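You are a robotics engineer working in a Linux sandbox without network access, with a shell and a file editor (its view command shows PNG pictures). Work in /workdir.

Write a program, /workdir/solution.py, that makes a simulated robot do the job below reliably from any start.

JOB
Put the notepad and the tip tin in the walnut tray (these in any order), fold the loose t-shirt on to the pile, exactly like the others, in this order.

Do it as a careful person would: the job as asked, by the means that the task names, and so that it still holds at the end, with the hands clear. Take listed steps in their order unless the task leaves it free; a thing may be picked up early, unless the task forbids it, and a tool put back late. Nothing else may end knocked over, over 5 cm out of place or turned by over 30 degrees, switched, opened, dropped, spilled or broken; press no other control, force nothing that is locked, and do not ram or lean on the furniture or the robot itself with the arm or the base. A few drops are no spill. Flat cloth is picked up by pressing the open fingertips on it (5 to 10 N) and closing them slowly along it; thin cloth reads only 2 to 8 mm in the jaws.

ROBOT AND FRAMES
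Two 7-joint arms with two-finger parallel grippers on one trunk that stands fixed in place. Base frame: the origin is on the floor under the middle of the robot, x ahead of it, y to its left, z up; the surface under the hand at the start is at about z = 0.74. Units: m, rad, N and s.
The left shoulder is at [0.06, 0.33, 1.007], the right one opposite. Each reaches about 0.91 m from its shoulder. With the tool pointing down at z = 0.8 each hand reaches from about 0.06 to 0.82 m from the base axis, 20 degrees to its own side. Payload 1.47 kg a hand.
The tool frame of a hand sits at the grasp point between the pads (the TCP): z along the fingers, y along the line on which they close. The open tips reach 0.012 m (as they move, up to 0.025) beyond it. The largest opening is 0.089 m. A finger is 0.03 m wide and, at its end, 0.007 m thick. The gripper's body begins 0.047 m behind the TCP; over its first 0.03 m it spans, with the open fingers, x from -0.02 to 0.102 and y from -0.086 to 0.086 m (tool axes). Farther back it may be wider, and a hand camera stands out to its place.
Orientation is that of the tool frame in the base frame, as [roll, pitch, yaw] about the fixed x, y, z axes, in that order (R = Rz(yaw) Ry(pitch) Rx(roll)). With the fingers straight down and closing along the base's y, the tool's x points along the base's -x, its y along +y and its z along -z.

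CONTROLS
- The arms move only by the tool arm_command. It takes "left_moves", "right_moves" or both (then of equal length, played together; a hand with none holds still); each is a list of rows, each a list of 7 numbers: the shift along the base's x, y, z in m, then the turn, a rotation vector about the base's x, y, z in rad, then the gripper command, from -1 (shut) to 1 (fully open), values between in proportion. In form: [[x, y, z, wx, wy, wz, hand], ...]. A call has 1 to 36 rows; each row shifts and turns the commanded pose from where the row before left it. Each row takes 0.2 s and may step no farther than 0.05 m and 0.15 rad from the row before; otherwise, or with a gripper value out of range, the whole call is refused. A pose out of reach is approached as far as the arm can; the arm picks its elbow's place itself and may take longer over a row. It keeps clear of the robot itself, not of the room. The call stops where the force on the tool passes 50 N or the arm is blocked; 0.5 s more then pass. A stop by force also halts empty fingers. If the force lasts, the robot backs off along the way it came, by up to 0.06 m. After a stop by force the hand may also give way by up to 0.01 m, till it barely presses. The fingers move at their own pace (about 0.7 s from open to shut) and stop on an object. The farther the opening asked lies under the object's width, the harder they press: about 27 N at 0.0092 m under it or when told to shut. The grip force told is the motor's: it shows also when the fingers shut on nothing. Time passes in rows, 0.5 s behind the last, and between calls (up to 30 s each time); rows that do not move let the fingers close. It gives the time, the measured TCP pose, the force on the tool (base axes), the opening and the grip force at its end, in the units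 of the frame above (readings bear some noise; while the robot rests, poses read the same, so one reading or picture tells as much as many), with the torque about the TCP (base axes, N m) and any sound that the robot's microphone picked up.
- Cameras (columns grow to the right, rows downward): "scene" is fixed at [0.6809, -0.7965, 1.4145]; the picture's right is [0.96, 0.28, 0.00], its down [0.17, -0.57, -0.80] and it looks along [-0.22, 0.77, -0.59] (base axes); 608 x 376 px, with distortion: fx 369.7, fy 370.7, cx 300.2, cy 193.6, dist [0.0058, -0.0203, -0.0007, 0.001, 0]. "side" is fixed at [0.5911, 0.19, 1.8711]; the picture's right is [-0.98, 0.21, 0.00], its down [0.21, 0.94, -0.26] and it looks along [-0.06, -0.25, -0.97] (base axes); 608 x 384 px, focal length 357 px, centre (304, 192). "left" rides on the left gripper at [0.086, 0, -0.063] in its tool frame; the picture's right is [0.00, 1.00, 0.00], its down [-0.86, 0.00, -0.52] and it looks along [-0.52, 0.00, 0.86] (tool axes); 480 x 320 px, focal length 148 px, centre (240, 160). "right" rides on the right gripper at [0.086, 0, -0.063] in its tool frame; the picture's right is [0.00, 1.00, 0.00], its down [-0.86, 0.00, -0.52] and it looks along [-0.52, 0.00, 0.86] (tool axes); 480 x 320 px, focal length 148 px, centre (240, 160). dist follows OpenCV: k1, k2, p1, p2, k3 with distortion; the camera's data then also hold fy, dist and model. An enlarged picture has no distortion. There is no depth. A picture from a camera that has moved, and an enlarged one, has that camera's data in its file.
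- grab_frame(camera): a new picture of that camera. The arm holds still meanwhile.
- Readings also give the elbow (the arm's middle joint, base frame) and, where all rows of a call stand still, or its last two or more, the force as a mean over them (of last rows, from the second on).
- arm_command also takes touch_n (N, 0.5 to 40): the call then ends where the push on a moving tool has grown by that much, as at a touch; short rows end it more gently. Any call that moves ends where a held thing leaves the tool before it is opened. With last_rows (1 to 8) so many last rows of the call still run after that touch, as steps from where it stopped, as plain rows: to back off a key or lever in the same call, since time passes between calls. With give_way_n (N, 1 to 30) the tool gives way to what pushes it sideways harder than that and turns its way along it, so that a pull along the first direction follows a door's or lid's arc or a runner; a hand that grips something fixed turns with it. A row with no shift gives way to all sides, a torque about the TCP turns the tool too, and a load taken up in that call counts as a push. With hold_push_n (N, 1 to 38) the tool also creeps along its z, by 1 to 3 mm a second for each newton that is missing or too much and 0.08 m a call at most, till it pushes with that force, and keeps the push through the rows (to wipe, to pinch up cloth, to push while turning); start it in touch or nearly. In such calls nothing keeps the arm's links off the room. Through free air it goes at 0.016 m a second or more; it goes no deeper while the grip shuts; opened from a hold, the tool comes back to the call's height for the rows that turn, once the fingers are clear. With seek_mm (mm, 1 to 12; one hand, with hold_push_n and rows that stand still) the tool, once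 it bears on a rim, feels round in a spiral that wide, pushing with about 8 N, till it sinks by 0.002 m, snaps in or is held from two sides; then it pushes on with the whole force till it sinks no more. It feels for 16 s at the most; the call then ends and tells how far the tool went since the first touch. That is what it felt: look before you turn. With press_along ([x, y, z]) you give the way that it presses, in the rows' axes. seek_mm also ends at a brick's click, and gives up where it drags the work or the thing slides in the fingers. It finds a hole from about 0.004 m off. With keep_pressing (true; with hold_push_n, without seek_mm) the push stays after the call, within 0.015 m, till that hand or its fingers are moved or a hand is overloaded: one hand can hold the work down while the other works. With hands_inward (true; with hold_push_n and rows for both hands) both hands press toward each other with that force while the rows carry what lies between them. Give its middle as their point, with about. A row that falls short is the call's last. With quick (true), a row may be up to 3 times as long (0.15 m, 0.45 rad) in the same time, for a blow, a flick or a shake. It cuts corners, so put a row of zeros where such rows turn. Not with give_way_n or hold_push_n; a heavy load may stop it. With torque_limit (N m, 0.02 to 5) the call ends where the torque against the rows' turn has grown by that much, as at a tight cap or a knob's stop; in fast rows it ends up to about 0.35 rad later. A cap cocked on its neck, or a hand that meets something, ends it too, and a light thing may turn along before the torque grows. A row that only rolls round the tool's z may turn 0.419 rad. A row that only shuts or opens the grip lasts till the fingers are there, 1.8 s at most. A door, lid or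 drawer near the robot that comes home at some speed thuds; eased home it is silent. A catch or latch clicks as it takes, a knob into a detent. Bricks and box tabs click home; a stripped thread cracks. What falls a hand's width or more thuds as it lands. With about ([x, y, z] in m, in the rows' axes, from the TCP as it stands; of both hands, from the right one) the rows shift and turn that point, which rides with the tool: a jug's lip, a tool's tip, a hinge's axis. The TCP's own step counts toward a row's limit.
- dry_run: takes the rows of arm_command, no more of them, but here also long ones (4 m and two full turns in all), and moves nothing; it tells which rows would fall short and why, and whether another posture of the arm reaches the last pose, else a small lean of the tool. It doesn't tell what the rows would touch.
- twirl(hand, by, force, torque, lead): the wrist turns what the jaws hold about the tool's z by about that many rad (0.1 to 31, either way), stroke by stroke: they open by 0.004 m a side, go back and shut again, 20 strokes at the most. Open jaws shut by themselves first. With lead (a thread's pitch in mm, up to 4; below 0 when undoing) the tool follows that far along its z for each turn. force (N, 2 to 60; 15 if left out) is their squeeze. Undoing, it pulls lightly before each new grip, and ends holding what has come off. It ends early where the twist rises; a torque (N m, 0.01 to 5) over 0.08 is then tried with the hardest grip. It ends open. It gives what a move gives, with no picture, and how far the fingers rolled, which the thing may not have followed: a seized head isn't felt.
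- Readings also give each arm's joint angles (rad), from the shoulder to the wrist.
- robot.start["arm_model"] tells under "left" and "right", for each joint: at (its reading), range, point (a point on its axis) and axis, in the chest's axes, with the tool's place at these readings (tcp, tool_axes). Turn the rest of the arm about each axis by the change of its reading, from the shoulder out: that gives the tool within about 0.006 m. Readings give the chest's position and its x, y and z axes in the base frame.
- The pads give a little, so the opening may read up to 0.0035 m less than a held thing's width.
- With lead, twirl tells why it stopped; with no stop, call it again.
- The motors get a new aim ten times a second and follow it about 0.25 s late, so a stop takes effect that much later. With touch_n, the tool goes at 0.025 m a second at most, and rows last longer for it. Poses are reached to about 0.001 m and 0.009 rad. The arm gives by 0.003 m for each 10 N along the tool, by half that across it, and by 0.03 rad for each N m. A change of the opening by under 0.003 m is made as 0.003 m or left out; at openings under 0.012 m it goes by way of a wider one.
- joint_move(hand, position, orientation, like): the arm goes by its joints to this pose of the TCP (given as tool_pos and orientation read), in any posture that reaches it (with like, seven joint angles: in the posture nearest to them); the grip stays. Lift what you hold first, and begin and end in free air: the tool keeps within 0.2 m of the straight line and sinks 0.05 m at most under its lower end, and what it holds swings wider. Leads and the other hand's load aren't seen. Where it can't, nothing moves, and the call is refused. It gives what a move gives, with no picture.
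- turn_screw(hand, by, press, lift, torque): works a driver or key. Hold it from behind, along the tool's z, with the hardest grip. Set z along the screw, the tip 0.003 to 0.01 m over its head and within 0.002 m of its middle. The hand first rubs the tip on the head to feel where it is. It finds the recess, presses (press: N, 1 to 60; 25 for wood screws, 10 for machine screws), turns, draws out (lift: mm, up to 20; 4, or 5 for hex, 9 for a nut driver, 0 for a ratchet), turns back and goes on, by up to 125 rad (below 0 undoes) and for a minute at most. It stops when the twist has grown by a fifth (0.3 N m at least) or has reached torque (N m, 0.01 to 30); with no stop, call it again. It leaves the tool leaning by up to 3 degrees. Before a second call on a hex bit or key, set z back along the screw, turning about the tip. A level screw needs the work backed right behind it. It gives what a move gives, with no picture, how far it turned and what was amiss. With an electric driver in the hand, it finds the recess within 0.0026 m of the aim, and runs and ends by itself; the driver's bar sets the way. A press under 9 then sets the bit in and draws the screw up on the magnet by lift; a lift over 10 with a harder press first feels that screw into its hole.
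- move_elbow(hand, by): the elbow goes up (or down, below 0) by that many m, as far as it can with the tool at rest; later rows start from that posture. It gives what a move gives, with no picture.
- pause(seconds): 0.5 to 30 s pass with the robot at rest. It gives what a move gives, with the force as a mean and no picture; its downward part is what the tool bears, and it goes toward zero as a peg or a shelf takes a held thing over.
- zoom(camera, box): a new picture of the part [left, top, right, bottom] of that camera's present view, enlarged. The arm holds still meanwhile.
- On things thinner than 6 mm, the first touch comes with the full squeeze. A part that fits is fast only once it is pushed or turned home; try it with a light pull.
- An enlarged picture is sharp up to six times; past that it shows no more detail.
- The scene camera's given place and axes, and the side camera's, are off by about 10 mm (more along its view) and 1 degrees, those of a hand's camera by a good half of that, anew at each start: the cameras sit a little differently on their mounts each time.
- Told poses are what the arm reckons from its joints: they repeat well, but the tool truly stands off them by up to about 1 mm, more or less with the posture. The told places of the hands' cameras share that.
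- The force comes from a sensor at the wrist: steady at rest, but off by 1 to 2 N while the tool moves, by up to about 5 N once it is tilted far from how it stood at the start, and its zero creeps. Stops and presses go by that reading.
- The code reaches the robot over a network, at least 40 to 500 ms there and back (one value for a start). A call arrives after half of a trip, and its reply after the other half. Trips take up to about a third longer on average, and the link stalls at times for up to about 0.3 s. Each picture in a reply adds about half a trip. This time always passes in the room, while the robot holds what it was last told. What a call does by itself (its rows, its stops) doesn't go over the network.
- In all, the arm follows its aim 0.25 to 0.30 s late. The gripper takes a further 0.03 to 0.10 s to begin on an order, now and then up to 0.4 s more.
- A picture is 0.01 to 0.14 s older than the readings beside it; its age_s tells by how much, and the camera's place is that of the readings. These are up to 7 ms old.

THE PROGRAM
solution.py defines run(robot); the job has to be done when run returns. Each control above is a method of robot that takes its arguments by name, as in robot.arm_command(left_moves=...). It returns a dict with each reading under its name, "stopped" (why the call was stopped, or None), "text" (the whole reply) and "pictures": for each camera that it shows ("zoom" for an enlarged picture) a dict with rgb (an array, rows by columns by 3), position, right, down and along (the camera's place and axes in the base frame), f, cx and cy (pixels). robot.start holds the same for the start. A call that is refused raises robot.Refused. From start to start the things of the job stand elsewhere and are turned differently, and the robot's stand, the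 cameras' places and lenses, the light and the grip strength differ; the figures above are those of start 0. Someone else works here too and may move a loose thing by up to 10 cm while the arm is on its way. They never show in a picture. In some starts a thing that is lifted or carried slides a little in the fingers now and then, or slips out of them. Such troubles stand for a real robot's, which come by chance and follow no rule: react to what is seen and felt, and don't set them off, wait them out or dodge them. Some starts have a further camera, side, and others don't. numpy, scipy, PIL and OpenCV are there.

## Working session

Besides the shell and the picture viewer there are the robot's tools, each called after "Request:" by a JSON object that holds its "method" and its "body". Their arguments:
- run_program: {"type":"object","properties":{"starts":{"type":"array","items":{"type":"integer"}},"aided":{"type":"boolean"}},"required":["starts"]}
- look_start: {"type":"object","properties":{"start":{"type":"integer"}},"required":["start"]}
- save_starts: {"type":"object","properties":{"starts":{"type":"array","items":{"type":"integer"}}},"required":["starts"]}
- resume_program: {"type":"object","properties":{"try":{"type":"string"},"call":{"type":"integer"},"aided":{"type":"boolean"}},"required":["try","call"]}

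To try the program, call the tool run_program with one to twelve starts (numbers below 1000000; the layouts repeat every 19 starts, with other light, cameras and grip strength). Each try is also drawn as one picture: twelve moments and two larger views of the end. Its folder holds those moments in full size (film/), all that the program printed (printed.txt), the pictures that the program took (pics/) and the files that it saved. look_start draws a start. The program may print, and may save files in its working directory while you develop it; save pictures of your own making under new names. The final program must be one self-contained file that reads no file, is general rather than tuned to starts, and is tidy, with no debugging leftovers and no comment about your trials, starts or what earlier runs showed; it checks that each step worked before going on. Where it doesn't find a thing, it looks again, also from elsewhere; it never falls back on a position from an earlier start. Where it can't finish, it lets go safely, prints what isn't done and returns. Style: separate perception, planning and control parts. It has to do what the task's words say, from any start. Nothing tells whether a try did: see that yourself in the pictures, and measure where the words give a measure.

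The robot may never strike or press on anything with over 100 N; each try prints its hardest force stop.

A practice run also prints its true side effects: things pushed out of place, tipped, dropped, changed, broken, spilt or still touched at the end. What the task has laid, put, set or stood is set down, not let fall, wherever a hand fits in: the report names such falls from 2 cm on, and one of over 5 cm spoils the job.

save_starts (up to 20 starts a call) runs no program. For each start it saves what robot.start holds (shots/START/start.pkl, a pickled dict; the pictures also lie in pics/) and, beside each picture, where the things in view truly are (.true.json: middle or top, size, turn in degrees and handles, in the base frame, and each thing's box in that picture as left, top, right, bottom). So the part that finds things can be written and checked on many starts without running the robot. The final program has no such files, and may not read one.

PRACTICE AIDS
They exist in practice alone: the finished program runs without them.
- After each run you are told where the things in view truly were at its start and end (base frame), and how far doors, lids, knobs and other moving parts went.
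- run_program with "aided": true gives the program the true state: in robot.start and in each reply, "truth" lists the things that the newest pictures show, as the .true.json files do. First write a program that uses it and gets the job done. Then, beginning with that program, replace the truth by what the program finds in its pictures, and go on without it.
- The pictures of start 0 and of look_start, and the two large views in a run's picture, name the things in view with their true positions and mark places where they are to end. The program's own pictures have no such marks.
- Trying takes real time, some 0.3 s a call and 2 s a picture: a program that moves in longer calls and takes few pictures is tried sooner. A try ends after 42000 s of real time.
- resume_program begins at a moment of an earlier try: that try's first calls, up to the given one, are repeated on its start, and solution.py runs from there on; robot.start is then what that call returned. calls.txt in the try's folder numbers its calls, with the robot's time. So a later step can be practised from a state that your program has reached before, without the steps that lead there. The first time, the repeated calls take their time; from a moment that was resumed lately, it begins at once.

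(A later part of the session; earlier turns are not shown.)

```bash
cd /workdir; cat dev/p7_fold.py
```

```text
# ----------------------------------------------------------------------------
# The job: the shirt
# ----------------------------------------------------------------------------

FOLD_WIDTH = 0.262
CROSS_FOLD = 0.365  # from the collar's peaks
FOLD_BEYOND_PINCH = 0.01
SHOULDER_HOLD = 0.19  # from the shirt's middle
LAY_Z = TABLE_Z + 0.043
# A tuck lifts the fold's line inward till the flap hangs free, and lays it back over the flap: (inward, height).
TUCK_PATH = ((0.06, 0.175), (0.24, 0.27), (0.17, 0.135), (0.04, 0.055), (-0.015, 0.043))


class ShirtWork:
    """What spreading and folding share: the free part of the table, to the left of the pile, and the look at it."""

    def __init__(self, arms, bench):
        self.arms, self.bench = arms, bench

    @property
    def near(self):
        return self.bench.table.near

    @property
    def beside(self):
        """The y at which the free part of the table begins."""
        return max(corner[1] for corner in self.bench.pile.corners()) - 0.005

    def see(self):
        """The cloth as seen from over the free part of the table, or None; the right hand waits over the pile."""
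        arms, pile = self.arms, self.bench.pile
        poses = {LEFT: looking(LEFT, (self.near + 0.3, self.beside + 0.38), 0.6), RIGHT: looking(RIGHT, pile.centre, 0.5)}
        arms.retire(poses)
        view = arms.look(LEFT)
        cloth = find_cloth(view, pile)
        keep(self, 'see', view, cloth)  # DEV
        return cloth

    def let_go(self):
        """Leave the shirt to one hand, lower it to the free part of the table, and open that hand too."""
        arms = self.arms
        shut = sorted((hand for hand in HANDS if arms.opening[hand] == 0), key=lambda hand: not arms.holding([hand]))
        for hand in shut[1:]:
            with suppress(Mishap):
                arms.release([hand], 0.06)
            with suppress(Mishap):
                arms.park(hand)
        for hand in shut[:1]:
            place, z = (self.near + 0.22, self.beside + (0.4 if hand == LEFT else 0.12)), arms.position(hand)[2]
            with suppress(Mishap):
                if z > TABLE_Z + 0.1:
                    arms.go(hand, *[carrying(hand, at(place, height), ALONG_X) for height in (max(z, 1.0), LAY_Z + 0.03)])
            with suppress(Mishap):
                arms.release([hand], 0.06)


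class Spreading(ShirtWork):
    """Brings the shirt to lie flat and face up, with its hem to the left."""

    def spread(self, attempt):
        cloth = self.see()
        shirt = cloth and find_body(cloth, NEAR)
        if attempt % 3 and self.offers_side(shirt):
            yaws, towards = self.hold_side(shirt), shirt.face_up()
        else:
            self.take_corner(cloth, attempt)
            yaws, towards = self.open_out()
        for lays_left in range(3, -1, -1):
            if late(1.2): raise Mishap('late')  # DEV
            self.lay_by_side(yaws, towards)
            cloth = self.see()
            shirt = cloth and find_body(cloth)
            trace_shirt(self, shirt)  # DEV
            if towards and shirt and shirt.lies_flat():
                return shirt
            shirt = cloth and find_body(cloth, NEAR)
            if not (lays_left and self.offers_side(shirt)):
                raise Mishap('it does not lie flat')
            # Laying it away from the robot turns it over, and brings its smooth side near.
            yaws = self.hold_side(shirt)
            towards = shirt.face_up() and (not towards or shirt.from_corner(shirt.corner()[0]) < 0.04)

    @staticmethod
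    def offers_side(shirt):
        return shirt is not None and shirt.offers_shoulder() and shirt.from_corner(shirt.corner()[0]) < 0.12

    def take_corner(self, cloth, attempt):
        """Get a hem corner into the left hand: a tip of the heap, or later what hangs lowest from the shirt's top."""
        if cloth is None or area(cloth.mask) < 0.02:
            cloth = self.draw_off_pile()
        elif attempt == 0:
            return self.take_tip(cloth.centre + (0, 0.3))
        shirt = find_collar(cloth)
        if shirt:
            side = FAR if shirt.face_up() else NEAR
            across = side * (SHOULDER_HOLD if shirt.shows(shoulder_part(side, 0.2)) > 0.7 else 0.11)
            self.arms.take({LEFT: stance_at(LEFT, shirt.shoulder(across, 0.02), bearing(shirt.down), most_turn=1.5)})
            cloth = self.lay_in_line()
        elif attempt % 2:
            self.take_tip(cloth.right_end())
            cloth = self.lay_in_line()
        self.take_tip(cloth.right_end())

    def draw_off_pile(self):
        arms, bench = self.arms, self.bench
        for ahead in (-0.1, -0.04, 0.02):
            arms.pinch({LEFT: stance_at(LEFT, bench.pile.point(ahead, 0.07), ALONG_Y)}, bench.pile_top + 0.03)
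            if arms.holding([LEFT]):
                return self.lay_in_line()
            arms.release([LEFT])
        raise Mishap('it is neither beside the pile nor to be lifted from it')

    def lay_in_line(self):
        """Lay out what the left hand holds and let go of it; gives the cloth as it then lies."""
        self.draw_line()
        self.arms.go(LEFT, carrying(LEFT, at(self.arms.position(LEFT), LAY_Z + 0.02), ALONG_X))
        self.arms.release([LEFT], 0.06)
        cloth = self.see()
        if cloth is None:
            raise Mishap('it is not to be seen')
        return cloth

    def take_tip(self, near):
        """Pinch a pointed end of the cloth near a place with the left hand."""
        arms, bench = self.arms, self.bench
        for _ in range(3):
            cloth = bench.search(lambda view: find_cloth(view, bench.pile, TABLE_Z + 0.008), 'it',
                                 (self.near + 0.27, np.clip(near[1] - 0.2, self.beside + 0.2, 0.65)), LEFT, 0.48)
            stance = tip_to_take(cloth, bench.table, near)
            trace('tip', near, stance)  # DEV
            arms.pinch({LEFT: stance}, opening=0.045)
            if arms.holding([LEFT]):
                return
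            arms.release([LEFT])
        raise Mishap('no end of it could be pinched')

    def draw_line(self):
        """Hang the shirt from the left hand, and draw it out so that its lowest end trails on the table."""
        arms, x, y = self.arms, self.near + 0.2, min(self.beside + 0.06, 0.11)
        lift = [carrying(LEFT, point, ALONG_X) for point in ((x, y + 0.2, 1.3), (x, y + 0.08, 1.62), (x, y, 1.57))]
        arms.follow({LEFT: [arms.raised(LEFT, 0.09)] + lift, RIGHT: [looking(RIGHT, self.bench.pile.centre, 0.5)]}, BRISK)
        arms.go(LEFT, *[carrying(LEFT, point, ALONG_X) for point in ((x, y + 0.3, 1.37), (x, y + 0.66, 1.13))])
        arms.expect_cloth([LEFT])

    def open_out(self):
        """With a hem corner in the left hand, get that side's shoulder into the right.

        Gives the yaws to carry at, and whether the shirt's face was up.
        """
        arms, pile = self.arms, self.bench.pile
        self.draw_line()
        arms.go(RIGHT, looking(RIGHT, (self.near + 0.24, min(self.beside + 0.12, 0.18)), 0.45), pace=FREE)
        view = arms.look(RIGHT)
        cloth = find_cloth(view, pile, TABLE_Z + 0.01)
        keep(self, 'line', view, cloth)  # DEV
        usable = GRID[..., 0] > self.near + 0.03
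        for _ in range(3):
            end = cloth and cloth.farthest_from(arms.position(LEFT)[:2], usable)
            if end is None:
                break
            arms.take({RIGHT: stance_at(RIGHT, end, ALONG_X, most_turn=1.2)}, opening=0.055)
            end = self.lay_diagonal()
            arms.go(RIGHT, looking(RIGHT, end + (-0.22, 0.27), 0.5), pace=FREE)
            view = arms.look(RIGHT)
            cloth = find_cloth(view, pile)
            shirt = cloth and find_collar(cloth)
            keep(self, 'diag', view, cloth)  # DEV
            if shirt: trace('left at', shirt.locate(arms.position(LEFT)[:2]), 'shoulder', shirt.shows(shoulder_part(NEAR, 0.2)), 'logo', shirt.logo_share())  # DEV
            if shirt and shirt.from_corner(arms.position(LEFT)[:2]) > 0.4:
                raise Mishap('the left hand is not at a hem corner')
            if shirt and shirt.offers_shoulder() and shirt.from_corner(arms.position(LEFT)[:2]) < 0.13:
                stance = stance_at(RIGHT, shirt.shoulder(NEAR * SHOULDER_HOLD, 0.02), bearing(shirt.down), most_turn=1.2)
                trace('shoulder', stance)  # DEV
                arms.take({RIGHT: stance})
                # Where the hem's half covers the print, the corner is pinched from the shirt's other face.
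                twist = -1.2 if 0.1 < shirt.logo_share() < 0.7 else 0.6
                return {RIGHT: ALONG_X + stance.yaw - bearing(shirt.down), LEFT: ALONG_X + twist}, shirt.face_up()
            usable = (GRID[..., 0] > self.near + 0.03) & (GRID[..., 0] < end[0] - 0.05)
        raise Mishap('it does not open out')

    def lay_diagonal(self):
        """Stretch the shirt between both hands and lay it away from the robot; gives where the right hand let go."""
        arms, yaws = self.arms, dict.fromkeys(HANDS, ALONG_X)
        shoulder_reach = SHOULDER[RIGHT][1] + reach_left(RIGHT, self.near, TABLE_Z + 0.04, 0.83)
        y = min(self.beside + 0.03, shoulder_reach - 0.35, self.bench.table.left - 0.92)
        z, end = (LAY_Z + 0.015, self.near + 0.47) if y > self.beside else (LAY_Z + 0.045, self.near + 0.46)
        end = min(end, farthest_x(RIGHT, y, z), farthest_x(LEFT, y + 0.78, z))
        x, gap = max(end - 0.45, 0.2), min(arms.span() + 0.03, 0.68)
        lift = paths_of({RIGHT: [(x + 0.06, y + 0.03, 1.25)], LEFT: [(x + 0.06, y + 0.03 + gap, 1.25)]}, yaws, 0.07)
        arms.follow({RIGHT: [arms.raised(RIGHT, 0.04)] + lift[RIGHT], LEFT: [Pose()] + lift[LEFT]}, BRISK)
        length = arms.stretch(0.85 - gap) - 0.015
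        trace('diagonal', length, y, end)  # DEV
        arms.follow(arms.first_in_reach(
            paths_of({RIGHT: [(x, y, 1.2), (far, y, z)], LEFT: [(x, y + length, 1.2), (far, y + length, z)]}, yaws)
            for far in end - np.arange(0, 0.07, 0.015)))
        place = arms.position(RIGHT)[:2]
        arms.release([RIGHT], 0.06)
        return place

    def hold_side(self, shirt):
        """Pinch the near side at its hem corner and its shoulder; gives the yaws to carry at."""
        corner, inward = shirt.corner()
        places = {LEFT: corner + 0.03 * inward, RIGHT: shirt.shoulder(NEAR * SHOULDER_HOLD, 0.02)}
        stances = {hand: stance_at(hand, (max(x, self.near + 0.025), y), bearing(shirt.down)) for hand, (x, y) in places.items()}
        trace('hold side', stances, 'corner off', shirt.from_corner(corner))  # DEV
        self.arms.take(stances)
        return {hand: ALONG_X + half_turn(stance.yaw - bearing(shirt.down)) for hand, stance in stances.items()}

    def lay_by_side(self, yaws, towards):
        """Hang the shirt by one side and draw it down on to the table, towards the robot or away from it."""
        arms, x, y = self.arms, self.near + (0.25 if towards else 0.12), self.beside + 0.1
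        gap = min(arms.span() - 0.04, 0.54)
        lift = paths_of({RIGHT: [(x, y, 1.3)], LEFT: [(x, y + gap, 1.35)]}, yaws, 0.05)
        arms.follow({hand: [arms.raised(hand, 0.04)] + lift[hand] for hand in HANDS}, BRISK)
        length = arms.stretch(0.66 - gap) - 0.012
        trace('side', length, 'towards', towards)  # DEV
        arms.follow(arms.first_in_reach(paths_of(side_lay(self.bench.table, y, length, reach, towards), yaws)
                                        for reach in np.arange(0.895, 0.82, -0.012)))
        arms.expect_cloth(HANDS)
        arms.release(HANDS)


class Folding(ShirtWork):
    """Tucks the flat shirt's sides under and lays the strip, doubled, on the pile."""

    def fold(self, shirt):
        cloth = self.tuck(shirt, NEAR)
        shirt = cloth and find_body(cloth)
        trace_shirt(self, shirt)  # DEV
        if not (shirt and shirt.lies_flat()):
            raise Mishap('the first tuck spoilt it')
        cloth = self.tuck(shirt, FAR)
        shirt = cloth and find_collar(cloth)
        strip = shirt and Strip.of(shirt)
        if strip: trace('strip', strip.axis, strip.length, strip.sides(np.arange(0.04, 0.62, 0.08)))  # DEV
        if not (strip and strip.is_even()):
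            raise Mishap('the second tuck spoilt it')
        self.lay_on_pile(self.hold_across(self.within_reach(shirt, strip)))

    def tuck(self, shirt, side):
        """Fold one side under along the shirt's length; gives the cloth as it then lies."""
        arms, mask = self.arms, shirt.cloth.mask
        folds = np.array([FOLD_WIDTH, FOLD_WIDTH - 0.012]) / 2
        if side == FAR:
            made = np.array([run_length(mask, shirt.point(0, down), shirt.across) for down in (0.1, 0.62)])
            trace('near fold', made)  # DEV
            folds += np.clip(0.7 * (folds - made), -0.015, 0.015)
        top, bottom = side * (folds - FOLD_BEYOND_PINCH)
        places = {RIGHT: shirt.shoulder(top, 0.022), LEFT: shirt.hem(bottom, 0.022)}
        stances = {hand: stance_at(hand, places[hand], bearing(shirt.down)) for hand in HANDS}
        trace('tuck', top, bottom, stances)  # DEV
        arms.take(stances)
        line = places[LEFT] - places[RIGHT]
        extra = arms.stretch(0.04, 1.5) - 0.006 - norm(line)
        places = {hand: places[hand] + sign * extra / 2 * unit(line) for hand, sign in ((LEFT, 1), (RIGHT, -1))}
        inward = side * heading(bearing(line) - np.pi / 2)
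        arms.follow(paths_of({hand: [at(places[hand] + s * inward, TABLE_Z + z) for s, z in TUCK_PATH] for hand in HANDS},
                             {hand: stances[hand].yaw for hand in HANDS}))
        arms.expect_cloth(HANDS)
        arms.release(HANDS)
        return self.see()

    def within_reach(self, shirt, strip):
        """Draw the strip by its shoulders towards the pile, if the right hand doesn't get to its middle."""
        arms = self.arms
        way = np.array([0.3 if strip.axis.centre[0] < 0.45 else 0.0, -1.0])
        shift = next((s for s in np.arange(0, 0.35, 0.02) if cross_stances(strip, s * way * (0.5, 1))), 0)
        trace('shift', shift)  # DEV
        if shift == 0:
            return strip
        by, z = (shift + 0.03) * way, self.bench.pile_top + 0.048
        places = {LEFT: shirt.point(-0.11, 0.05), RIGHT: shirt.point(0.11, 0.05)}
        stances = {hand: stance_at(hand, place, bearing(shirt.down) - np.pi / 2) for hand, place in places.items()}
        arms.take(stances)
        arms.follow(paths_of({hand: [at(place - (0, 0.01), z), at(place + by, z)] for hand, place in places.items()},
                             {hand: stances[hand].yaw for hand in HANDS}))
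        arms.release(HANDS)
        cloth = self.see()
        if cloth is None:
            raise Mishap('it is not to be seen')
        return Strip(cloth, Box(strip.axis.point(-0.28) + by * (0.5, 1), strip.axis.size, strip.axis.yaw), strip.length)

    def hold_across(self, strip):
        """Pinch the strip at both ends of the cross fold's line, through the flaps under it."""
        arms, stances = self.arms, cross_stances(strip)
        trace('cross', stances)  # DEV
        if stances is None:
            raise Mishap('its middle is out of reach')
        keep(self, 'before', arms.look(RIGHT), None)  # DEV
        arms.take(stances, TABLE_Z + 0.003, 0.05, TWO_LAYERS)
        return CrossHold(stances, norm(stances[LEFT].xy - stances[RIGHT].xy))

    def lay_on_pile(self, hold):
        """Lift the strip so that it hangs doubled, turn it, and lay it on the pile from the far end."""
        arms, pile, top = self.arms, self.bench.pile, self.bench.pile_top
        middle, angle = (hold.stances[LEFT].xy + hold.stances[RIGHT].xy) / 2, hold.angle
        arms.follow(hold.paths([(at(middle, TABLE_Z + 0.11), angle, 0), (at(middle - (0, 0.05), 1.05), angle + 0.1, CROSS_TILT / 2),
                                (at(middle - (0, 0.13), top + 0.41), angle + 0.5, CROSS_TILT)]))
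        hold.gap = arms.stretch(0.05, 1.5) - 0.008
        arms.expect_cloth(HANDS)
        plans = (hold.paths(pile_lay(pile, top, middle, out)) for out in np.arange(0.205, 0.12, -0.012))
        paths = arms.first_in_reach(plans)
        trace('gap', hold.gap, 'out', (paths[LEFT][1].position + paths[RIGHT][1].position) / 2 - at(pile.centre, top), paths[LEFT][1].axes[:, 2], paths[RIGHT][1].axes[:, 2])  # DEV
        arms.follow({hand: path[:2] for hand, path in paths.items()})
        experiments(self, hold, paths)  # DEV
        arms.expect_cloth(HANDS)
        arms.follow({hand: path[2:] for hand, path in paths.items()})
        arms.release(HANDS)
        self.see()
        keep(self, 'after', arms.look(RIGHT), None)  # DEV


def fold_shirt(arms, bench):
    """Tells whether the shirt lies neatly on the pile in the end."""
    spreading, folding = Spreading(arms, bench), Folding(arms, bench)
    for attempt in range(ROUNDS):
        if late(): break  # DEV
        try:
            folding.fold(spreading.spread(attempt))
            return True
        except Mishap as mishap:
            print(f't-shirt: {mishap}')
            trace('MISHAP', mishap)  # DEV
            folding.let_go()
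    return False


def run(robot):
    arms = Arms(robot)
    variant(robot)  # DEV
    undone = [f'the {TIN.name} in the tray', f'the {NOTEPAD.name} in the tray', 'the t-shirt folded on the pile']
    try:
        bench = Bench(arms)
        trace(bench.pile, bench.table)  # DEV
        stowing = Stowing(arms, bench)
        for item in (TIN, NOTEPAD):
            if stowing.stow(item):
                undone.remove(f'the {item.name} in the tray')
        bench.find_pile()
        if fold_shirt(arms, bench):
            undone.pop()
    except Mishap as mishap:
        print(mishap)
    print('Not done: ' + ', '.join(undone) if undone else 'Done.')
```

```bash
cd /workdir; cat dev/p4_plan.py dev/p5_ctl.py
```

```text
# ----------------------------------------------------------------------------
# Planning: tool poses within the arms' reach
# ----------------------------------------------------------------------------

FINGERS_DOWN = np.diag([1.0, -1.0, -1.0])
CAMERA_PLACE = np.array([0.086, 0.0, -0.063])
ALONG_X, ALONG_Y = np.pi / 2, 0.0  # the yaws at which the jaws close along the base's x and y


@dataclass
class Pose:
    """A waypoint; what is None stays as it is."""
    position: np.ndarray = None
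    axes: np.ndarray = None
    opening: float = None

    def shifted(self, by, opening=None):
        return Pose(self.position + by, self.axes, opening)

    def step_to(self, other):
        """The shift and the turn that lead to another pose."""
        return np.r_[other.position - self.position, Rotation.from_matrix(other.axes @ self.axes.T).as_rotvec()]


def in_steps(starts, paths, pace):
    """Each hand's poses, row by row, on its way through the waypoints; the hands reach them together."""
    steps, now = {hand: [] for hand in paths}, dict(starts)
    for k in range(max(map(len, paths.values()))):
        goals = {}
        for hand, path in paths.items():
            given = vars(path[min(k, len(path) - 1)])
            goals[hand] = Pose(**{name: old if given[name] is None else given[name] for name, old in vars(now[hand]).items()})
        legs = {hand: now[hand].step_to(goals[hand]) for hand in paths}
        count = max(1, *(int(np.ceil(max(norm(leg[:3]) / pace[0], norm(leg[3:]) / pace[1]) - 1e-6)) for leg in legs.values()))
        for hand, leg in legs.items():
            steps[hand] += [Pose(now[hand].position + share * leg[:3], turn(share * leg[3:]) @ now[hand].axes, goals[hand].opening)
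                            for share in np.arange(1, count + 1) / count]
        now = goals
    return steps


def tool_axes(yaw, lean=0.0, towards=None):
    """Fingers down with the camera on the side of yaw, then leant so that they point out towards a bearing."""
    towards = yaw if towards is None else towards
    return turn(lean * at(heading(towards - np.pi / 2), 0)) @ turn(yaw * UP) @ FINGERS_DOWN


def outward(hand, point):
    return bearing(point[:2] - SHOULDER[hand][:2])


def slack(hand, point, axes):
    """How much farther the arm could stretch at this pose."""
    arm = point - SHOULDER[hand]
    along = arm @ axes[:, 2]
    return ARM_SPAN - np.hypot(norm(arm - along * axes[:, 2]) - WRIST_OFFSET, along - WRIST_LENGTH)


def reach_left(hand, offset, z, reach=0.885):
    """How far the hand gets from its shoulder along one level axis, at an offset along the other."""
    return float(np.sqrt(max(reach ** 2 - offset ** 2 - (z - SHOULDER[hand][2]) ** 2, 0.0)))


def farthest_x(hand, y, z, reach=0.885):
    return SHOULDER[hand][0] + reach_left(hand, y - SHOULDER[hand][1], z, reach)


def carrying(hand, point, yaw, spare=0.025):
    """A pose in the air that leans away from the shoulder no more than the reach asks."""
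    point, best = np.array(point, float), (-np.inf, None)
    for lean in np.arange(0, 2.3, 0.05):
        axes = tool_axes(yaw, lean, outward(hand, point))
        best = max(best, (slack(hand, point, axes), axes), key=lambda option: option[0])
        if best[0] > spare:
            break
    return Pose(point, best[1])


def tip_drop(lean, opening):
    """How far the fingertips lie under the TCP."""
    beyond = np.interp(opening, (0.035, 0.05, 0.07, 0.089), (0.025, 0.023, 0.019, 0.012))
    return float(beyond * np.cos(lean) + 0.015 * np.sin(lean))


@dataclass
class Stance:
    """How a hand stands on a surface, with both fingertips equally low."""
    xy: np.ndarray
    yaw: float
    lean: float

    def pose(self, surface, opening):
        return Pose(at(self.xy, surface + tip_drop(self.lean, opening)), tool_axes(self.yaw, self.lean), opening)


def stance_at(hand, xy, yaw, most_turn=0.9, least_lean=0.0, most_lean=1.0):
    """The stance nearest to upright at that yaw (or its opposite) which reaches the place, or None."""
    yaw = outward(hand, xy) + half_turn(yaw - outward(hand, xy))
    crossing = xy[1] * (1 if hand == RIGHT else -1)
    least_lean = min(most_lean, max(least_lean, np.interp(crossing, (0.2, 0.4), (0.0, 0.3))))
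    options = [(lean + 0.8 * abs(turn), lean, yaw + turn) for lean in np.arange(least_lean, most_lean + 0.01, 0.05)
               for turn in np.linspace(-most_turn, most_turn, 2 * int(most_turn / 0.1 + 0.5) + 1)]
    for _, lean, turned in sorted(options):
        wrist = xy - WRIST_LENGTH * np.sin(lean) * heading(turned)
        if (slack(hand, at(xy, TABLE_Z + 0.04), tool_axes(turned, lean)) > 0.01
                and norm(wrist - SHOULDER[OTHER[hand]][:2]) > WRIST_CLEARANCE):
            return Stance(np.array(xy, float), turned, lean)
    return None


def looking(hand, target, height):
    """A pose whose camera looks at a place on the table, from as nearly over it as the arm gets."""
    home = SHOULDER[hand][:2] + (0.3, 0)
    over = np.array([target[0], min(target[1], 0.12) if hand == RIGHT else max(target[1], -0.12)])
    for share in np.arange(1, -0.01, -0.05):
        eye = at(home + share * (over - home), TABLE_Z + height)
        sight = unit(at(target, TABLE_Z) - eye)
        axes = tool_axes(0, np.arccos(-sight[2]), bearing(sight)) @ FINGERS_DOWN @ tool_axes(0, 0.25)
        if slack(hand, eye - axes @ CAMERA_PLACE, axes) > 0.02:
            break
    return Pose(eye - axes @ CAMERA_PLACE, axes, FULL_OPENING)


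def calibration_poses(hand, target):
    """Poses that show a landmark from several sides, distances and rolls."""
    towards, poses = outward(hand, target), []
    for lean, distance, roll in ((0.6, 0.5, 0.0), (0.4, 0.36, 0.9), (0.4, 0.36, -0.9), (0.8, 0.24, 0.0)):
        axes = tool_axes(towards + roll, lean, towards)
        poses.append(Pose(target - axes[:, 2] * distance, axes))
    return poses


def paths_of(waypoints, yaws, spare=0.025):
    """Each hand's way through its points, carrying at its yaw."""
    return {hand: [carrying(hand, point, yaws[hand], spare) for point in points] for hand, points in waypoints.items()}


def side_lay(table, y, length, reach, towards):
    """Both hands' points for laying down the shirt that hangs by its side, towards the robot or away from it."""
    def point(hand, x, height):
        own_y = y if hand == RIGHT else y + length
        return min(x, farthest_x(hand, own_y, TABLE_Z + height, reach)), own_y, TABLE_Z + height

    if towards:
        start = min(point(RIGHT, table.near + 0.525, 0.43)[0], point(LEFT, table.near + 0.525, 0.48)[0])
        end = max(start - 0.455, table.near - 0.02, 0.225)
    else:
        start = max(table.near + 0.03, 0.225)
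        end = point(RIGHT, start + 0.455, 0.043)[0]
    # (share of the way, the right hand's height, how much farther on and higher the left one is)
    steps = ((0, 0.55, 0, 0.05), (0, 0.43, 0, 0.05), (0.43, 0.23, 0.02, 0.04), (0.93, 0.053, 0.04, 0.015), (1, 0.043, 0.045, 0))
    return {RIGHT: [point(RIGHT, start + share * (end - start), z) for share, z, _, _ in steps],
            LEFT: [point(LEFT, start + share * (end - start) + np.sign(end - start) * on, z + dz) for share, z, on, dz in steps]}


def cross_stances(strip, shift=(0.0, 0.0)):
    """Where the hands pinch the strip across its middle if it were shifted by so much, or None."""
    to_fold, yaw = strip.length - CROSS_FOLD, strip.axis.yaw - np.pi / 2
    (near,), (far,) = strip.sides([to_fold])
    left = stance_at(LEFT, strip.axis.point(-to_fold, CROSS_INSET - far) + shift, yaw, 0.5, 0, 0.45)
    right = left and stance_at(RIGHT, strip.axis.point(-to_fold, near - CROSS_INSET) + shift, yaw, 0.5,
                               left.lean + 0.25, left.lean + 0.5)
    return right and {LEFT: left, RIGHT: right}


def pile_lay(pile, top, start, out):
    """The steps that bring the doubled strip over the pile's far end (two) and lay it towards the robot."""
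    angle = pile.yaw + np.pi / 2
    steps = ((pile.point(out), 0.39), (pile.point(min(out, 0.185)), 0.35), (pile.point(-0.11), 0.08), (pile.point(-0.17), 0.045))
    return ([(at((start + pile.point(0.1)) / 2 - (0, 0.07), top + 0.41), angle - 0.2, CROSS_TILT)]
            + [(at(xy, top + z), angle, CROSS_TILT if z > 0.1 else CROSS_TILT * (z - 0.045) / 0.07) for xy, z in steps])


@dataclass
class CrossHold:
    """Both hands on the line across the strip's middle, as they pinched it."""
    stances: dict
    gap: float

    @property
    def angle(self):
        return bearing(self.stances[LEFT].xy - self.stances[RIGHT].xy)

    def pose(self, hand, middle, angle, tilt):
        """The fingers tilt towards each other, which keeps the hanging sides from flaring, and pitch as the reach asks."""
        stance, line, inward = self.stances[hand], at(heading(angle), 0), 1 if hand == RIGHT else -1
        point, closing = middle - inward * self.gap / 2 * line, np.cross(line, UP)
        level = tool_axes(stance.yaw + angle - self.angle, stance.lean)
        options = sorted((abs(pitch) + 2 * more, pitch, more) for pitch in np.arange(-1.8, 1.85, 0.1) for more in np.arange(0, 0.9, 0.1))
        choices = [turn(pitch * line) @ turn(inward * (tilt + more) * closing) @ level for _, pitch, more in options]
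        return Pose(point, max(choices, key=lambda axes: min(slack(hand, point, axes), 0.025)))

    def paths(self, steps):
        """Both hands' ways for steps of (the line's middle, its angle, the tilt)."""
        return {hand: [self.pose(hand, *step) for step in steps] for hand in HANDS}


def tip_to_take(cloth, table, near):
    """The stance of the left hand on the most pointed end of the cloth near a place, or None."""
    share, inward = cloth.tips()
    places = cloth.outline + 0.02 * inward
    cost = share + 0.5 * np.linalg.norm(places - near, axis=1)
    usable = ((places[:, 0] > table.near + 0.03) & (places[:, 1] < table.left - 0.13)
              & (np.linalg.norm(places - SHOULDER[LEFT][:2], axis=1) < 0.84))
    if not usable.any():
        return None
    best = np.argmin(np.where(usable, cost, np.inf))
    return stance_at(LEFT, places[best], bearing(inward[best]), most_turn=1.5)


# ----------------------------------------------------------------------------
# Control
# ----------------------------------------------------------------------------

# Paces as the most that one row shifts and turns.
FREE, BRISK, STEADY, CREEP = (0.12, 0.4), (0.07, 0.25), (0.049, 0.148), (0.003, 0.05)
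MOST_ROWS = 36
EASY_POSTURE = [0.0, -0.74, 0.0, 1.85, 0.0, 1.53, 0.0]
FINGER_FREE_BOX = [90, 0, 390, 200]
ONE_LAYER, TWO_LAYERS = 0.0012, 0.0054  # the least opening that such a pinch of cloth reads


def grip_command(opening):
    return float(np.clip(2 * opening / FULL_OPENING - 1, -1, 1))


class Arms:
    """Moves, grips and pictures, with the latest readings."""

    def __init__(self, robot):
        self.robot, self.readings = robot, dict(robot.start)
        self.opening = {hand: self.width(hand) for hand in HANDS}
        self.mounts = {hand: np.zeros(6) for hand in HANDS}

    def call(self, control, **arguments):
        try:
            reply = getattr(self.robot, control)(**arguments)
        except self.robot.Refused as refusal:
            raise Mishap(f'{control} was refused: {refusal}')
        self.readings.update(reply)
        trace_call(self, control, reply)  # DEV
        return reply

    def position(self, hand):
        return np.array(self.readings[hand + '_tool_pos'], float)

    def axes(self, hand):
        return Rotation.from_euler('xyz', self.readings[hand + '_orientation']).as_matrix()

    def width(self, hand):
        return self.readings[hand + '_width']

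    def span(self):
        return norm(self.position(LEFT) - self.position(RIGHT))

    def raised(self, hand, by):
        return Pose(self.position(hand) + by * UP)

    def look(self, hand, box=FINGER_FREE_BOX):
        if box is None:
            picture = self.call('grab_frame', camera=hand)['pictures'][hand]
        else:
            picture = self.call('zoom', camera=hand, box=box)['pictures']['zoom']
        return View(hand, picture, self.mounts[hand])

    def unwind(self, hand, pose):
        """Go to a pose by the joints, into an easy posture with the elbow up."""
        self.call('joint_move', hand=hand, position=pose.position.tolist(), like=EASY_POSTURE,
                  orientation=Rotation.from_matrix(pose.axes).as_euler('xyz').tolist())

    def retire(self, poses):
        """Bring the empty hands to these poses in an easy posture, by whichever way is open."""
        with suppress(Mishap):
            self.follow({hand: [self.raised(hand, 0.05).shifted(0, FULL_OPENING)] for hand in poses}, BRISK)
        waiting = dict(poses)
        for hand in 2 * list(poses):
            with suppress(Mishap):
                if hand in waiting:
                    self.unwind(hand, waiting[hand])
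                    del waiting[hand]
        for hand, pose in waiting.items():
            self.go(hand, pose, pace=FREE)
            self.unwind(hand, pose)

    def park(self, hand):
        self.unwind(hand, Pose(np.array([0.36, SHOULDER[hand][1], 1.3]), tool_axes(0, 0.5)))

    def pose(self, hand):
        return Pose(self.position(hand), self.axes(hand), self.opening[hand])

    def rows(self, steps):
        """The arm command's rows for each hand's poses."""
        return {hand + '_moves': [[*a.step_to(b).tolist(), grip_command(b.opening)]
                                  for a, b in zip([self.pose(hand)] + poses, poses)]
                for hand, poses in steps.items()}

    def follow(self, paths, pace=STEADY, **options):
        """Take the hands through their waypoints in step; tells whether a touch that was asked for ended that."""
        if pace[0] > 0.05:
            options['quick'] = True
        for _ in range(15):
            steps = in_steps({hand: self.pose(hand) for hand in paths}, paths, pace)
            reply = self.call('arm_command', **self.rows({hand: own[:MOST_ROWS] for hand, own in steps.items()}), **options)
            short = len(paths) > 1 and re.search(r'out of reach.*?row (\d+)', reply['text'])
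            done = int(short[1]) if short else MOST_ROWS
            self.opening.update({hand: own[:done][-1].opening for hand, own in steps.items()})
            paths = {hand: own[done:] for hand, own in steps.items()}
            if reply['stopped'] and 'touch_n' not in options:
                raise Mishap(f"a move ended early ({reply['stopped']})")
            if reply['stopped'] or not all(paths.values()):
                return bool(reply['stopped'])
        raise Mishap('a hand does not get along its way')

    def first_in_reach(self, plans):
        """The first of several sets of paths that the arms can follow, or else the last."""
        for paths in plans:
            steps = in_steps({hand: self.pose(hand) for hand in paths}, paths, FREE)
            text = self.call('dry_run', **self.rows(steps))['text']
            trace('dry', text[:170] if 'fall short' in text else 'ok')  # DEV
            if 'fall short' not in text:
                break
        return paths

    def go(self, hand, *path, pace=STEADY, **options):
        return self.follow({hand: path}, pace, **options)

    def feel_down(self, hand, most):
        """Lower the hand until it, or what it holds, touches something."""
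        return self.go(hand, self.raised(hand, -most), pace=CREEP, touch_n=3.5)

    def arrive(self, poses):
        """Make sure that the hands have got to these poses."""
        def off():
            return max(norm(self.position(hand) - pose.position) for hand, pose in poses.items())

        if off() > 0.005:
            self.follow({hand: [pose] for hand, pose in poses.items()})
        if off() > 0.015:
            raise Mishap('a hand did not get to its place')

    def pinch(self, stances, surface=TABLE_Z, opening=0.04, again=False):
        """Press the open fingertips on the cloth and close them slowly along it."""
        if None in stances.values():
            raise Mishap('the cloth is out of reach')
        poses = {hand: stance.pose(surface + 0.005, opening) for hand, stance in stances.items()}
        if again:
            self.follow({hand: [Pose(opening=opening)] * 3 + [pose.shifted(0.03 * UP)] for hand, pose in poses.items()})
        else:
            self.follow({hand: [pose.shifted(0.05 * UP - 0.08 * pose.axes[:, 2], opening), pose.shifted(0.05 * UP)]
                         for hand, pose in poses.items()}, FREE)
        self.follow({hand: [pose] for hand, pose in poses.items()})
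        self.arrive(poses)
        self.follow({hand: [Pose(opening=w) for w in np.linspace(opening, 0, 6)] for hand in poses}, hold_push_n=7.5)

    def take(self, stances, surface=TABLE_Z, opening=0.04, least=ONE_LAYER):
        """Pinch the cloth and lift it a little; a hand that got too little of it pinches again."""
        for attempt in range(4):
            self.pinch(stances, surface, opening, again=attempt > 0)
            self.follow({hand: [self.raised(hand, 0.02)] for hand in stances})
            stances = {hand: stance for hand, stance in stances.items() if not self.holding([hand], least)}
            if not stances:
                return
        raise Mishap('the cloth could not be pinched')

    def holding(self, hands, least=ONE_LAYER):
        return all(self.width(hand) > least for hand in hands)

    def expect_cloth(self, hands, least=ONE_LAYER):
        if not self.holding(hands, least):
            raise Mishap('the cloth is not in the fingers')

    def stretch(self, most, force=2.5):
        """Draw the hands apart till the cloth between them is taut; gives their distance."""
        apart = unit(self.position(LEFT) - self.position(RIGHT)) * most / 2
        self.follow({LEFT: [Pose(self.position(LEFT) + apart)], RIGHT: [Pose(self.position(RIGHT) - apart)]},
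                    (0.005, 0.05), touch_n=force)
        self.expect_cloth(HANDS)
        return self.span()

    def release(self, hands, opening=0.04):
        """Open the fingers and draw them out of the cloth."""
        self.follow({hand: [Pose(opening=opening)] * 3 + [self.raised(hand, 0.05).shifted(-0.05 * self.axes(hand)[:, 2])]
                     for hand in hands})
```

```bash
cd /workdir; cat dev/p1_see.py dev/p2_find.py
```

```text
# ----------------------------------------------------------------------------
# Perception: pictures, top views and colours
# ----------------------------------------------------------------------------

CELL = 0.002
GRID_X, GRID_Y = np.arange(1.2, 0.05, -CELL), np.arange(1.3, -0.7, -CELL)
GRID = np.stack(np.meshgrid(GRID_X, GRID_Y, indexing='ij'), -1)


def cell_of(xy):
    xy = np.asarray(xy)
    return (GRID_X[0] - xy[..., 0]) / CELL, (GRID_Y[0] - xy[..., 1]) / CELL


def sample(grid, xy):
    """Values of a top view at places on the table."""
    rows, cols = cell_of(np.atleast_2d(xy))
    return grid[np.clip(np.rint(rows).astype(int), 0, grid.shape[0] - 1),
                np.clip(np.rint(cols).astype(int), 0, grid.shape[1] - 1)]


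def disc(radius):
    cells = 2 * int(round(radius / CELL)) + 1
    return cv2.getStructuringElement(cv2.MORPH_ELLIPSE, (cells, cells))


def opened(mask, radius):
    return cv2.morphologyEx(mask.astype(np.uint8), cv2.MORPH_OPEN, disc(radius)) > 0


def closed(mask, radius):
    return cv2.morphologyEx(mask.astype(np.uint8), cv2.MORPH_CLOSE, disc(radius)) > 0


def filled(mask):
    outlines, _ = cv2.findContours(mask.astype(np.uint8), cv2.RETR_EXTERNAL, cv2.CHAIN_APPROX_SIMPLE)
    return cv2.drawContours(np.zeros(mask.shape, np.uint8), outlines, -1, 1, cv2.FILLED) > 0


def hull(mask):
    corners = cv2.convexHull(cv2.findNonZero(mask.astype(np.uint8)))
    return cv2.fillConvexPoly(np.zeros(mask.shape, np.uint8), corners, 1) > 0


def depth_in(mask):
    return cv2.distanceTransform(mask.astype(np.uint8), cv2.DIST_L2, 5) * CELL


def area(mask):
    return np.count_nonzero(mask) * CELL ** 2


def blobs(mask, least):
    """The connected parts of a top view's mask of at least that area, largest first."""
    _, labels, stats, _ = cv2.connectedComponentsWithStats(mask.astype(np.uint8))
    sizes = stats[1:, cv2.CC_STAT_AREA] * CELL ** 2
    return [labels == k + 1 for k in np.argsort(-sizes)[:8] if sizes[k] >= least]


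class View:
    """A hand camera's picture; mount corrects the camera's told place and axes."""

    def __init__(self, hand, picture, mount):
        self.hand, self.picture = hand, picture
        self.position, self.matrix = self.camera(mount)
        self.rgb = cv2.GaussianBlur(np.asarray(picture['rgb'], np.float32), (0, 0), 0.7)
        r, g, b = np.moveaxis(self.rgb + 6, -1, 0)
        self.light = g
        self.warmth, self.yellow = (r - g) / (r + g), (g - b) / (g + b)
        self.redness, self.blue = self.warmth - self.yellow, b / r

    def camera(self, mount):
        p = self.picture
        axes = np.array([p['right'], p['down'], p['along']], float).T
        lens = np.array([[p['f'], 0, p['cx'] - 0.5], [0, p['f'], p['cy'] - 0.5], [0, 0, 1]])
        turned = axes @ Rotation.from_rotvec(mount[3:]).as_matrix()
        return np.asarray(p['position']) + axes @ mount[:3], lens @ turned.T

    def pixel(self, point, mount=None):
        position, matrix = (self.position, self.matrix) if mount is None else self.camera(mount)
        q = matrix @ (point - position)
        return q[:2] / q[2]

    def top(self, layer, z):
        """A layer of the picture as seen from above, for what lies at height z."""
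        corner = np.array([GRID_X[0], GRID_Y[0], z]) - self.position
        warp = self.matrix @ np.column_stack([(0, -CELL, 0), (-CELL, 0, 0), corner])
        top = cv2.warpPerspective(np.asarray(layer, np.float32), warp, (len(GRID_Y), len(GRID_X)),
                                  flags=cv2.INTER_LINEAR | cv2.WARP_INVERSE_MAP)
        depth = np.add.outer(warp[2, 1] * np.arange(len(GRID_X)), warp[2, 0] * np.arange(len(GRID_Y)))
        top[depth + warp[2, 2] < 0.01] = 0
        return top

    def covers(self, box, z):
        """Whether the picture shows all of a rectangle at height z."""
        rows, cols = self.light.shape
        pixels = np.array([self.pixel(at(corner, z)) for corner in box.corners()])
        return bool(np.all(pixels > 2) and np.all(pixels < (cols - 3, rows - 3)))

    def footprint(self, mask, low, high):
        """The ground plan of an upright thing between two heights, from its silhouette."""
        return (self.top(mask, low) > 0.5) & (self.top(mask, high) > 0.5)

    def cloth(self):
        """Where the picture shows shirt cloth, as a share from 0 to 1."""
        return np.clip((self.redness - 0.13) / 0.1 + 0.5, 0, 1)


def calibrate(sightings, guesses):
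    """Fit both cameras' mounts to (view, landmark, pixel) sightings of fixed landmarks.

    Returns the mounts, the landmarks' places and each sighting's miss in pixels.
    """
    names = list(guesses)
    spread = np.tile([0.006] * 3 + [0.01] * 3, 2)

    def unpack(values):
        return dict(zip(HANDS, values[:12].reshape(2, 6))), dict(zip(names, values[12:].reshape(-1, 3)))

    def misses(values):
        mounts, marks = unpack(values)
        return np.array([view.pixel(marks[name], mounts[view.hand]) - pixel for view, name, pixel in sightings])

    def residuals(values):
        return np.r_[misses(values).ravel() / 0.4, values[:12] / spread]

    start = np.r_[np.zeros(12), np.ravel([guesses[name] for name in names])]
    values = optimize.least_squares(residuals, start, loss='soft_l1', f_scale=2, x_scale=0.01).x
    return (*unpack(values), np.linalg.norm(misses(values), axis=1))


# ----------------------------------------------------------------------------
# Perception: the table, the pile, the tray and the small things
# ----------------------------------------------------------------------------

@dataclass
class Table:
    """The two edges that bound the work: the near one (x) and the left one (y)."""
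    near: float
    left: float


def run_length(mask, start, direction, limit=0.45):
    """How far the mask goes on from a point in a direction."""
    steps = np.arange(0, limit, CELL / 2)
    inside = sample(mask, start + np.outer(steps, direction))
    return float(steps[np.argmin(inside)]) if not inside.all() else limit


def edges_of(mask, box, stations):
    """How far the mask reaches to the left and to the right of a rectangle's axis, at stations along it."""
    side = heading(box.yaw + np.pi / 2)
    return np.array([[run_length(mask, box.point(s), way) for s in stations] for way in (side, -side)])


def centred(mask, box, stations):
    """The rectangle shifted sideways and turned on to the mask's middle line."""
    left, right = edges_of(mask, box, stations)
    slope, offset = np.polyfit(stations, (left - right) / 2, 1)
    return Box(box.point(0, offset), box.size, box.yaw + slope)


def find_pile(view, top):
    """The rectangle of the folded shirts, from their fold to their collar's peaks, or None."""
    for part in blobs(opened(view.top(view.cloth(), top - 0.006) > 0.5, 0.006), 0.06):
        box, solid = Box.around(GRID[part]), hull(part)
        if box.measures(PILE_SIZE, 0.05) and area(filled(part)) > 0.78 * np.prod(box.size):
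            box = centred(solid, box, np.linspace(-0.13, 0.1, 12))
            to_fold = run_length(solid, box.centre, -heading(box.yaw))
            return Box(box.point(PILE_SIZE[0] / 2 - to_fold), PILE_SIZE, box.yaw)
    return None


def find_table(view, pile):
    """The table's edges, each as the sharpest fall in brightness away from the pile."""
    light = np.log(view.top(view.light, TABLE_Z) + 1)

    def edge(profile, places, low, high):
        rise = np.gradient(ndimage.gaussian_filter1d(profile, 1.5))
        return float(places[np.argmax(np.where((places > low) & (places < high), rise, -np.inf))])

    x, y = pile.centre
    near = edge(-np.median(light[:, (GRID_Y > y + 0.2) & (GRID_Y < y + 0.9)], axis=1), GRID_X, x - 0.4, x - 0.18)
    left = edge(np.median(light[(GRID_X > near + 0.03) & (GRID_X < near + 0.6)], axis=0), GRID_Y, y + 0.9, y + 1.3)
    return Table(near, left)


def find_tray(view, pile):
    """The tray's outer rectangle, or None."""
    rim = TABLE_Z + TRAY_HEIGHT
    around = abs(pile.beyond(GRID) - 0.05) < 0.04
    wood = np.percentile(view.top(view.light, rim)[around], 75)
    dark = (view.light < 0.55 * wood) & (view.redness < 0.2) & (view.warmth > 0.05)
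    for part in blobs(opened(view.footprint(dark, TABLE_Z, rim) & (pile.beyond(GRID) > 0.005), 0.002), 0.004):
        box = Box.around(GRID[part])
        if box.measures(TRAY_SIZE, 0.02):
            return box
    return None


def tin_shapes(view):
    """Silhouettes of the picture's yellow things, made whole where glare cuts into them."""
    yellow = (view.yellow > 0.27) & (view.redness < 0.0) & (view.warmth < 0.27) & (view.light > 30)
    _, labels, stats, _ = cv2.connectedComponentsWithStats(yellow.astype(np.uint8))
    sizes = stats[1:, cv2.CC_STAT_AREA]
    return [hull(labels == k + 1) for k in np.argsort(-sizes)[:6] if sizes[k] > 20]


def find_item(view, item, region, floor):
    """The rectangle of the tin or the notepad, standing at height floor in the region, or None."""
    if item is TIN:
        parts = [view.footprint(shape, floor, floor + item.height) & region for shape in tin_shapes(view)]
    else:
        cover = view.top((view.warmth < 0.06) & (view.blue > 0.72) & (view.light > 30), floor + item.height) > 0.5
        parts = blobs(opened(filled(closed(cover & region, 0.002)), 0.008), 0.0)
    for part in parts:
        if area(part) > 0.45 * item.length * item.width:
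            box = Box.around(GRID[part])
            if box.measures((item.length, item.width), 0.02):
                return box if box.size[0] > box.size[1] else Box(box.centre, box.size[::-1], box.yaw + np.pi / 2)
    return None


def sight_tin(view, near):
    """The middle of the tin's silhouette, in pixels, or None."""
    if view.covers(Box(near[:2], (0.09, 0.09), 0), near[2]):
        for shape in tin_shapes(view):
            middle = np.argwhere(shape).mean(0)[::-1]
            if norm(middle - view.pixel(near)) < 0.04 * view.picture['f'] / norm(near - view.position):
                return middle
    return None


def sight_tray(view, pile):
    """The middle of the tray, in pixels, or None."""
    tray = find_tray(view, pile)
    if tray is None or not view.covers(tray, TABLE_Z):
        return None
    return view.pixel(at(tray.centre, TABLE_Z + TRAY_HEIGHT / 2))
```

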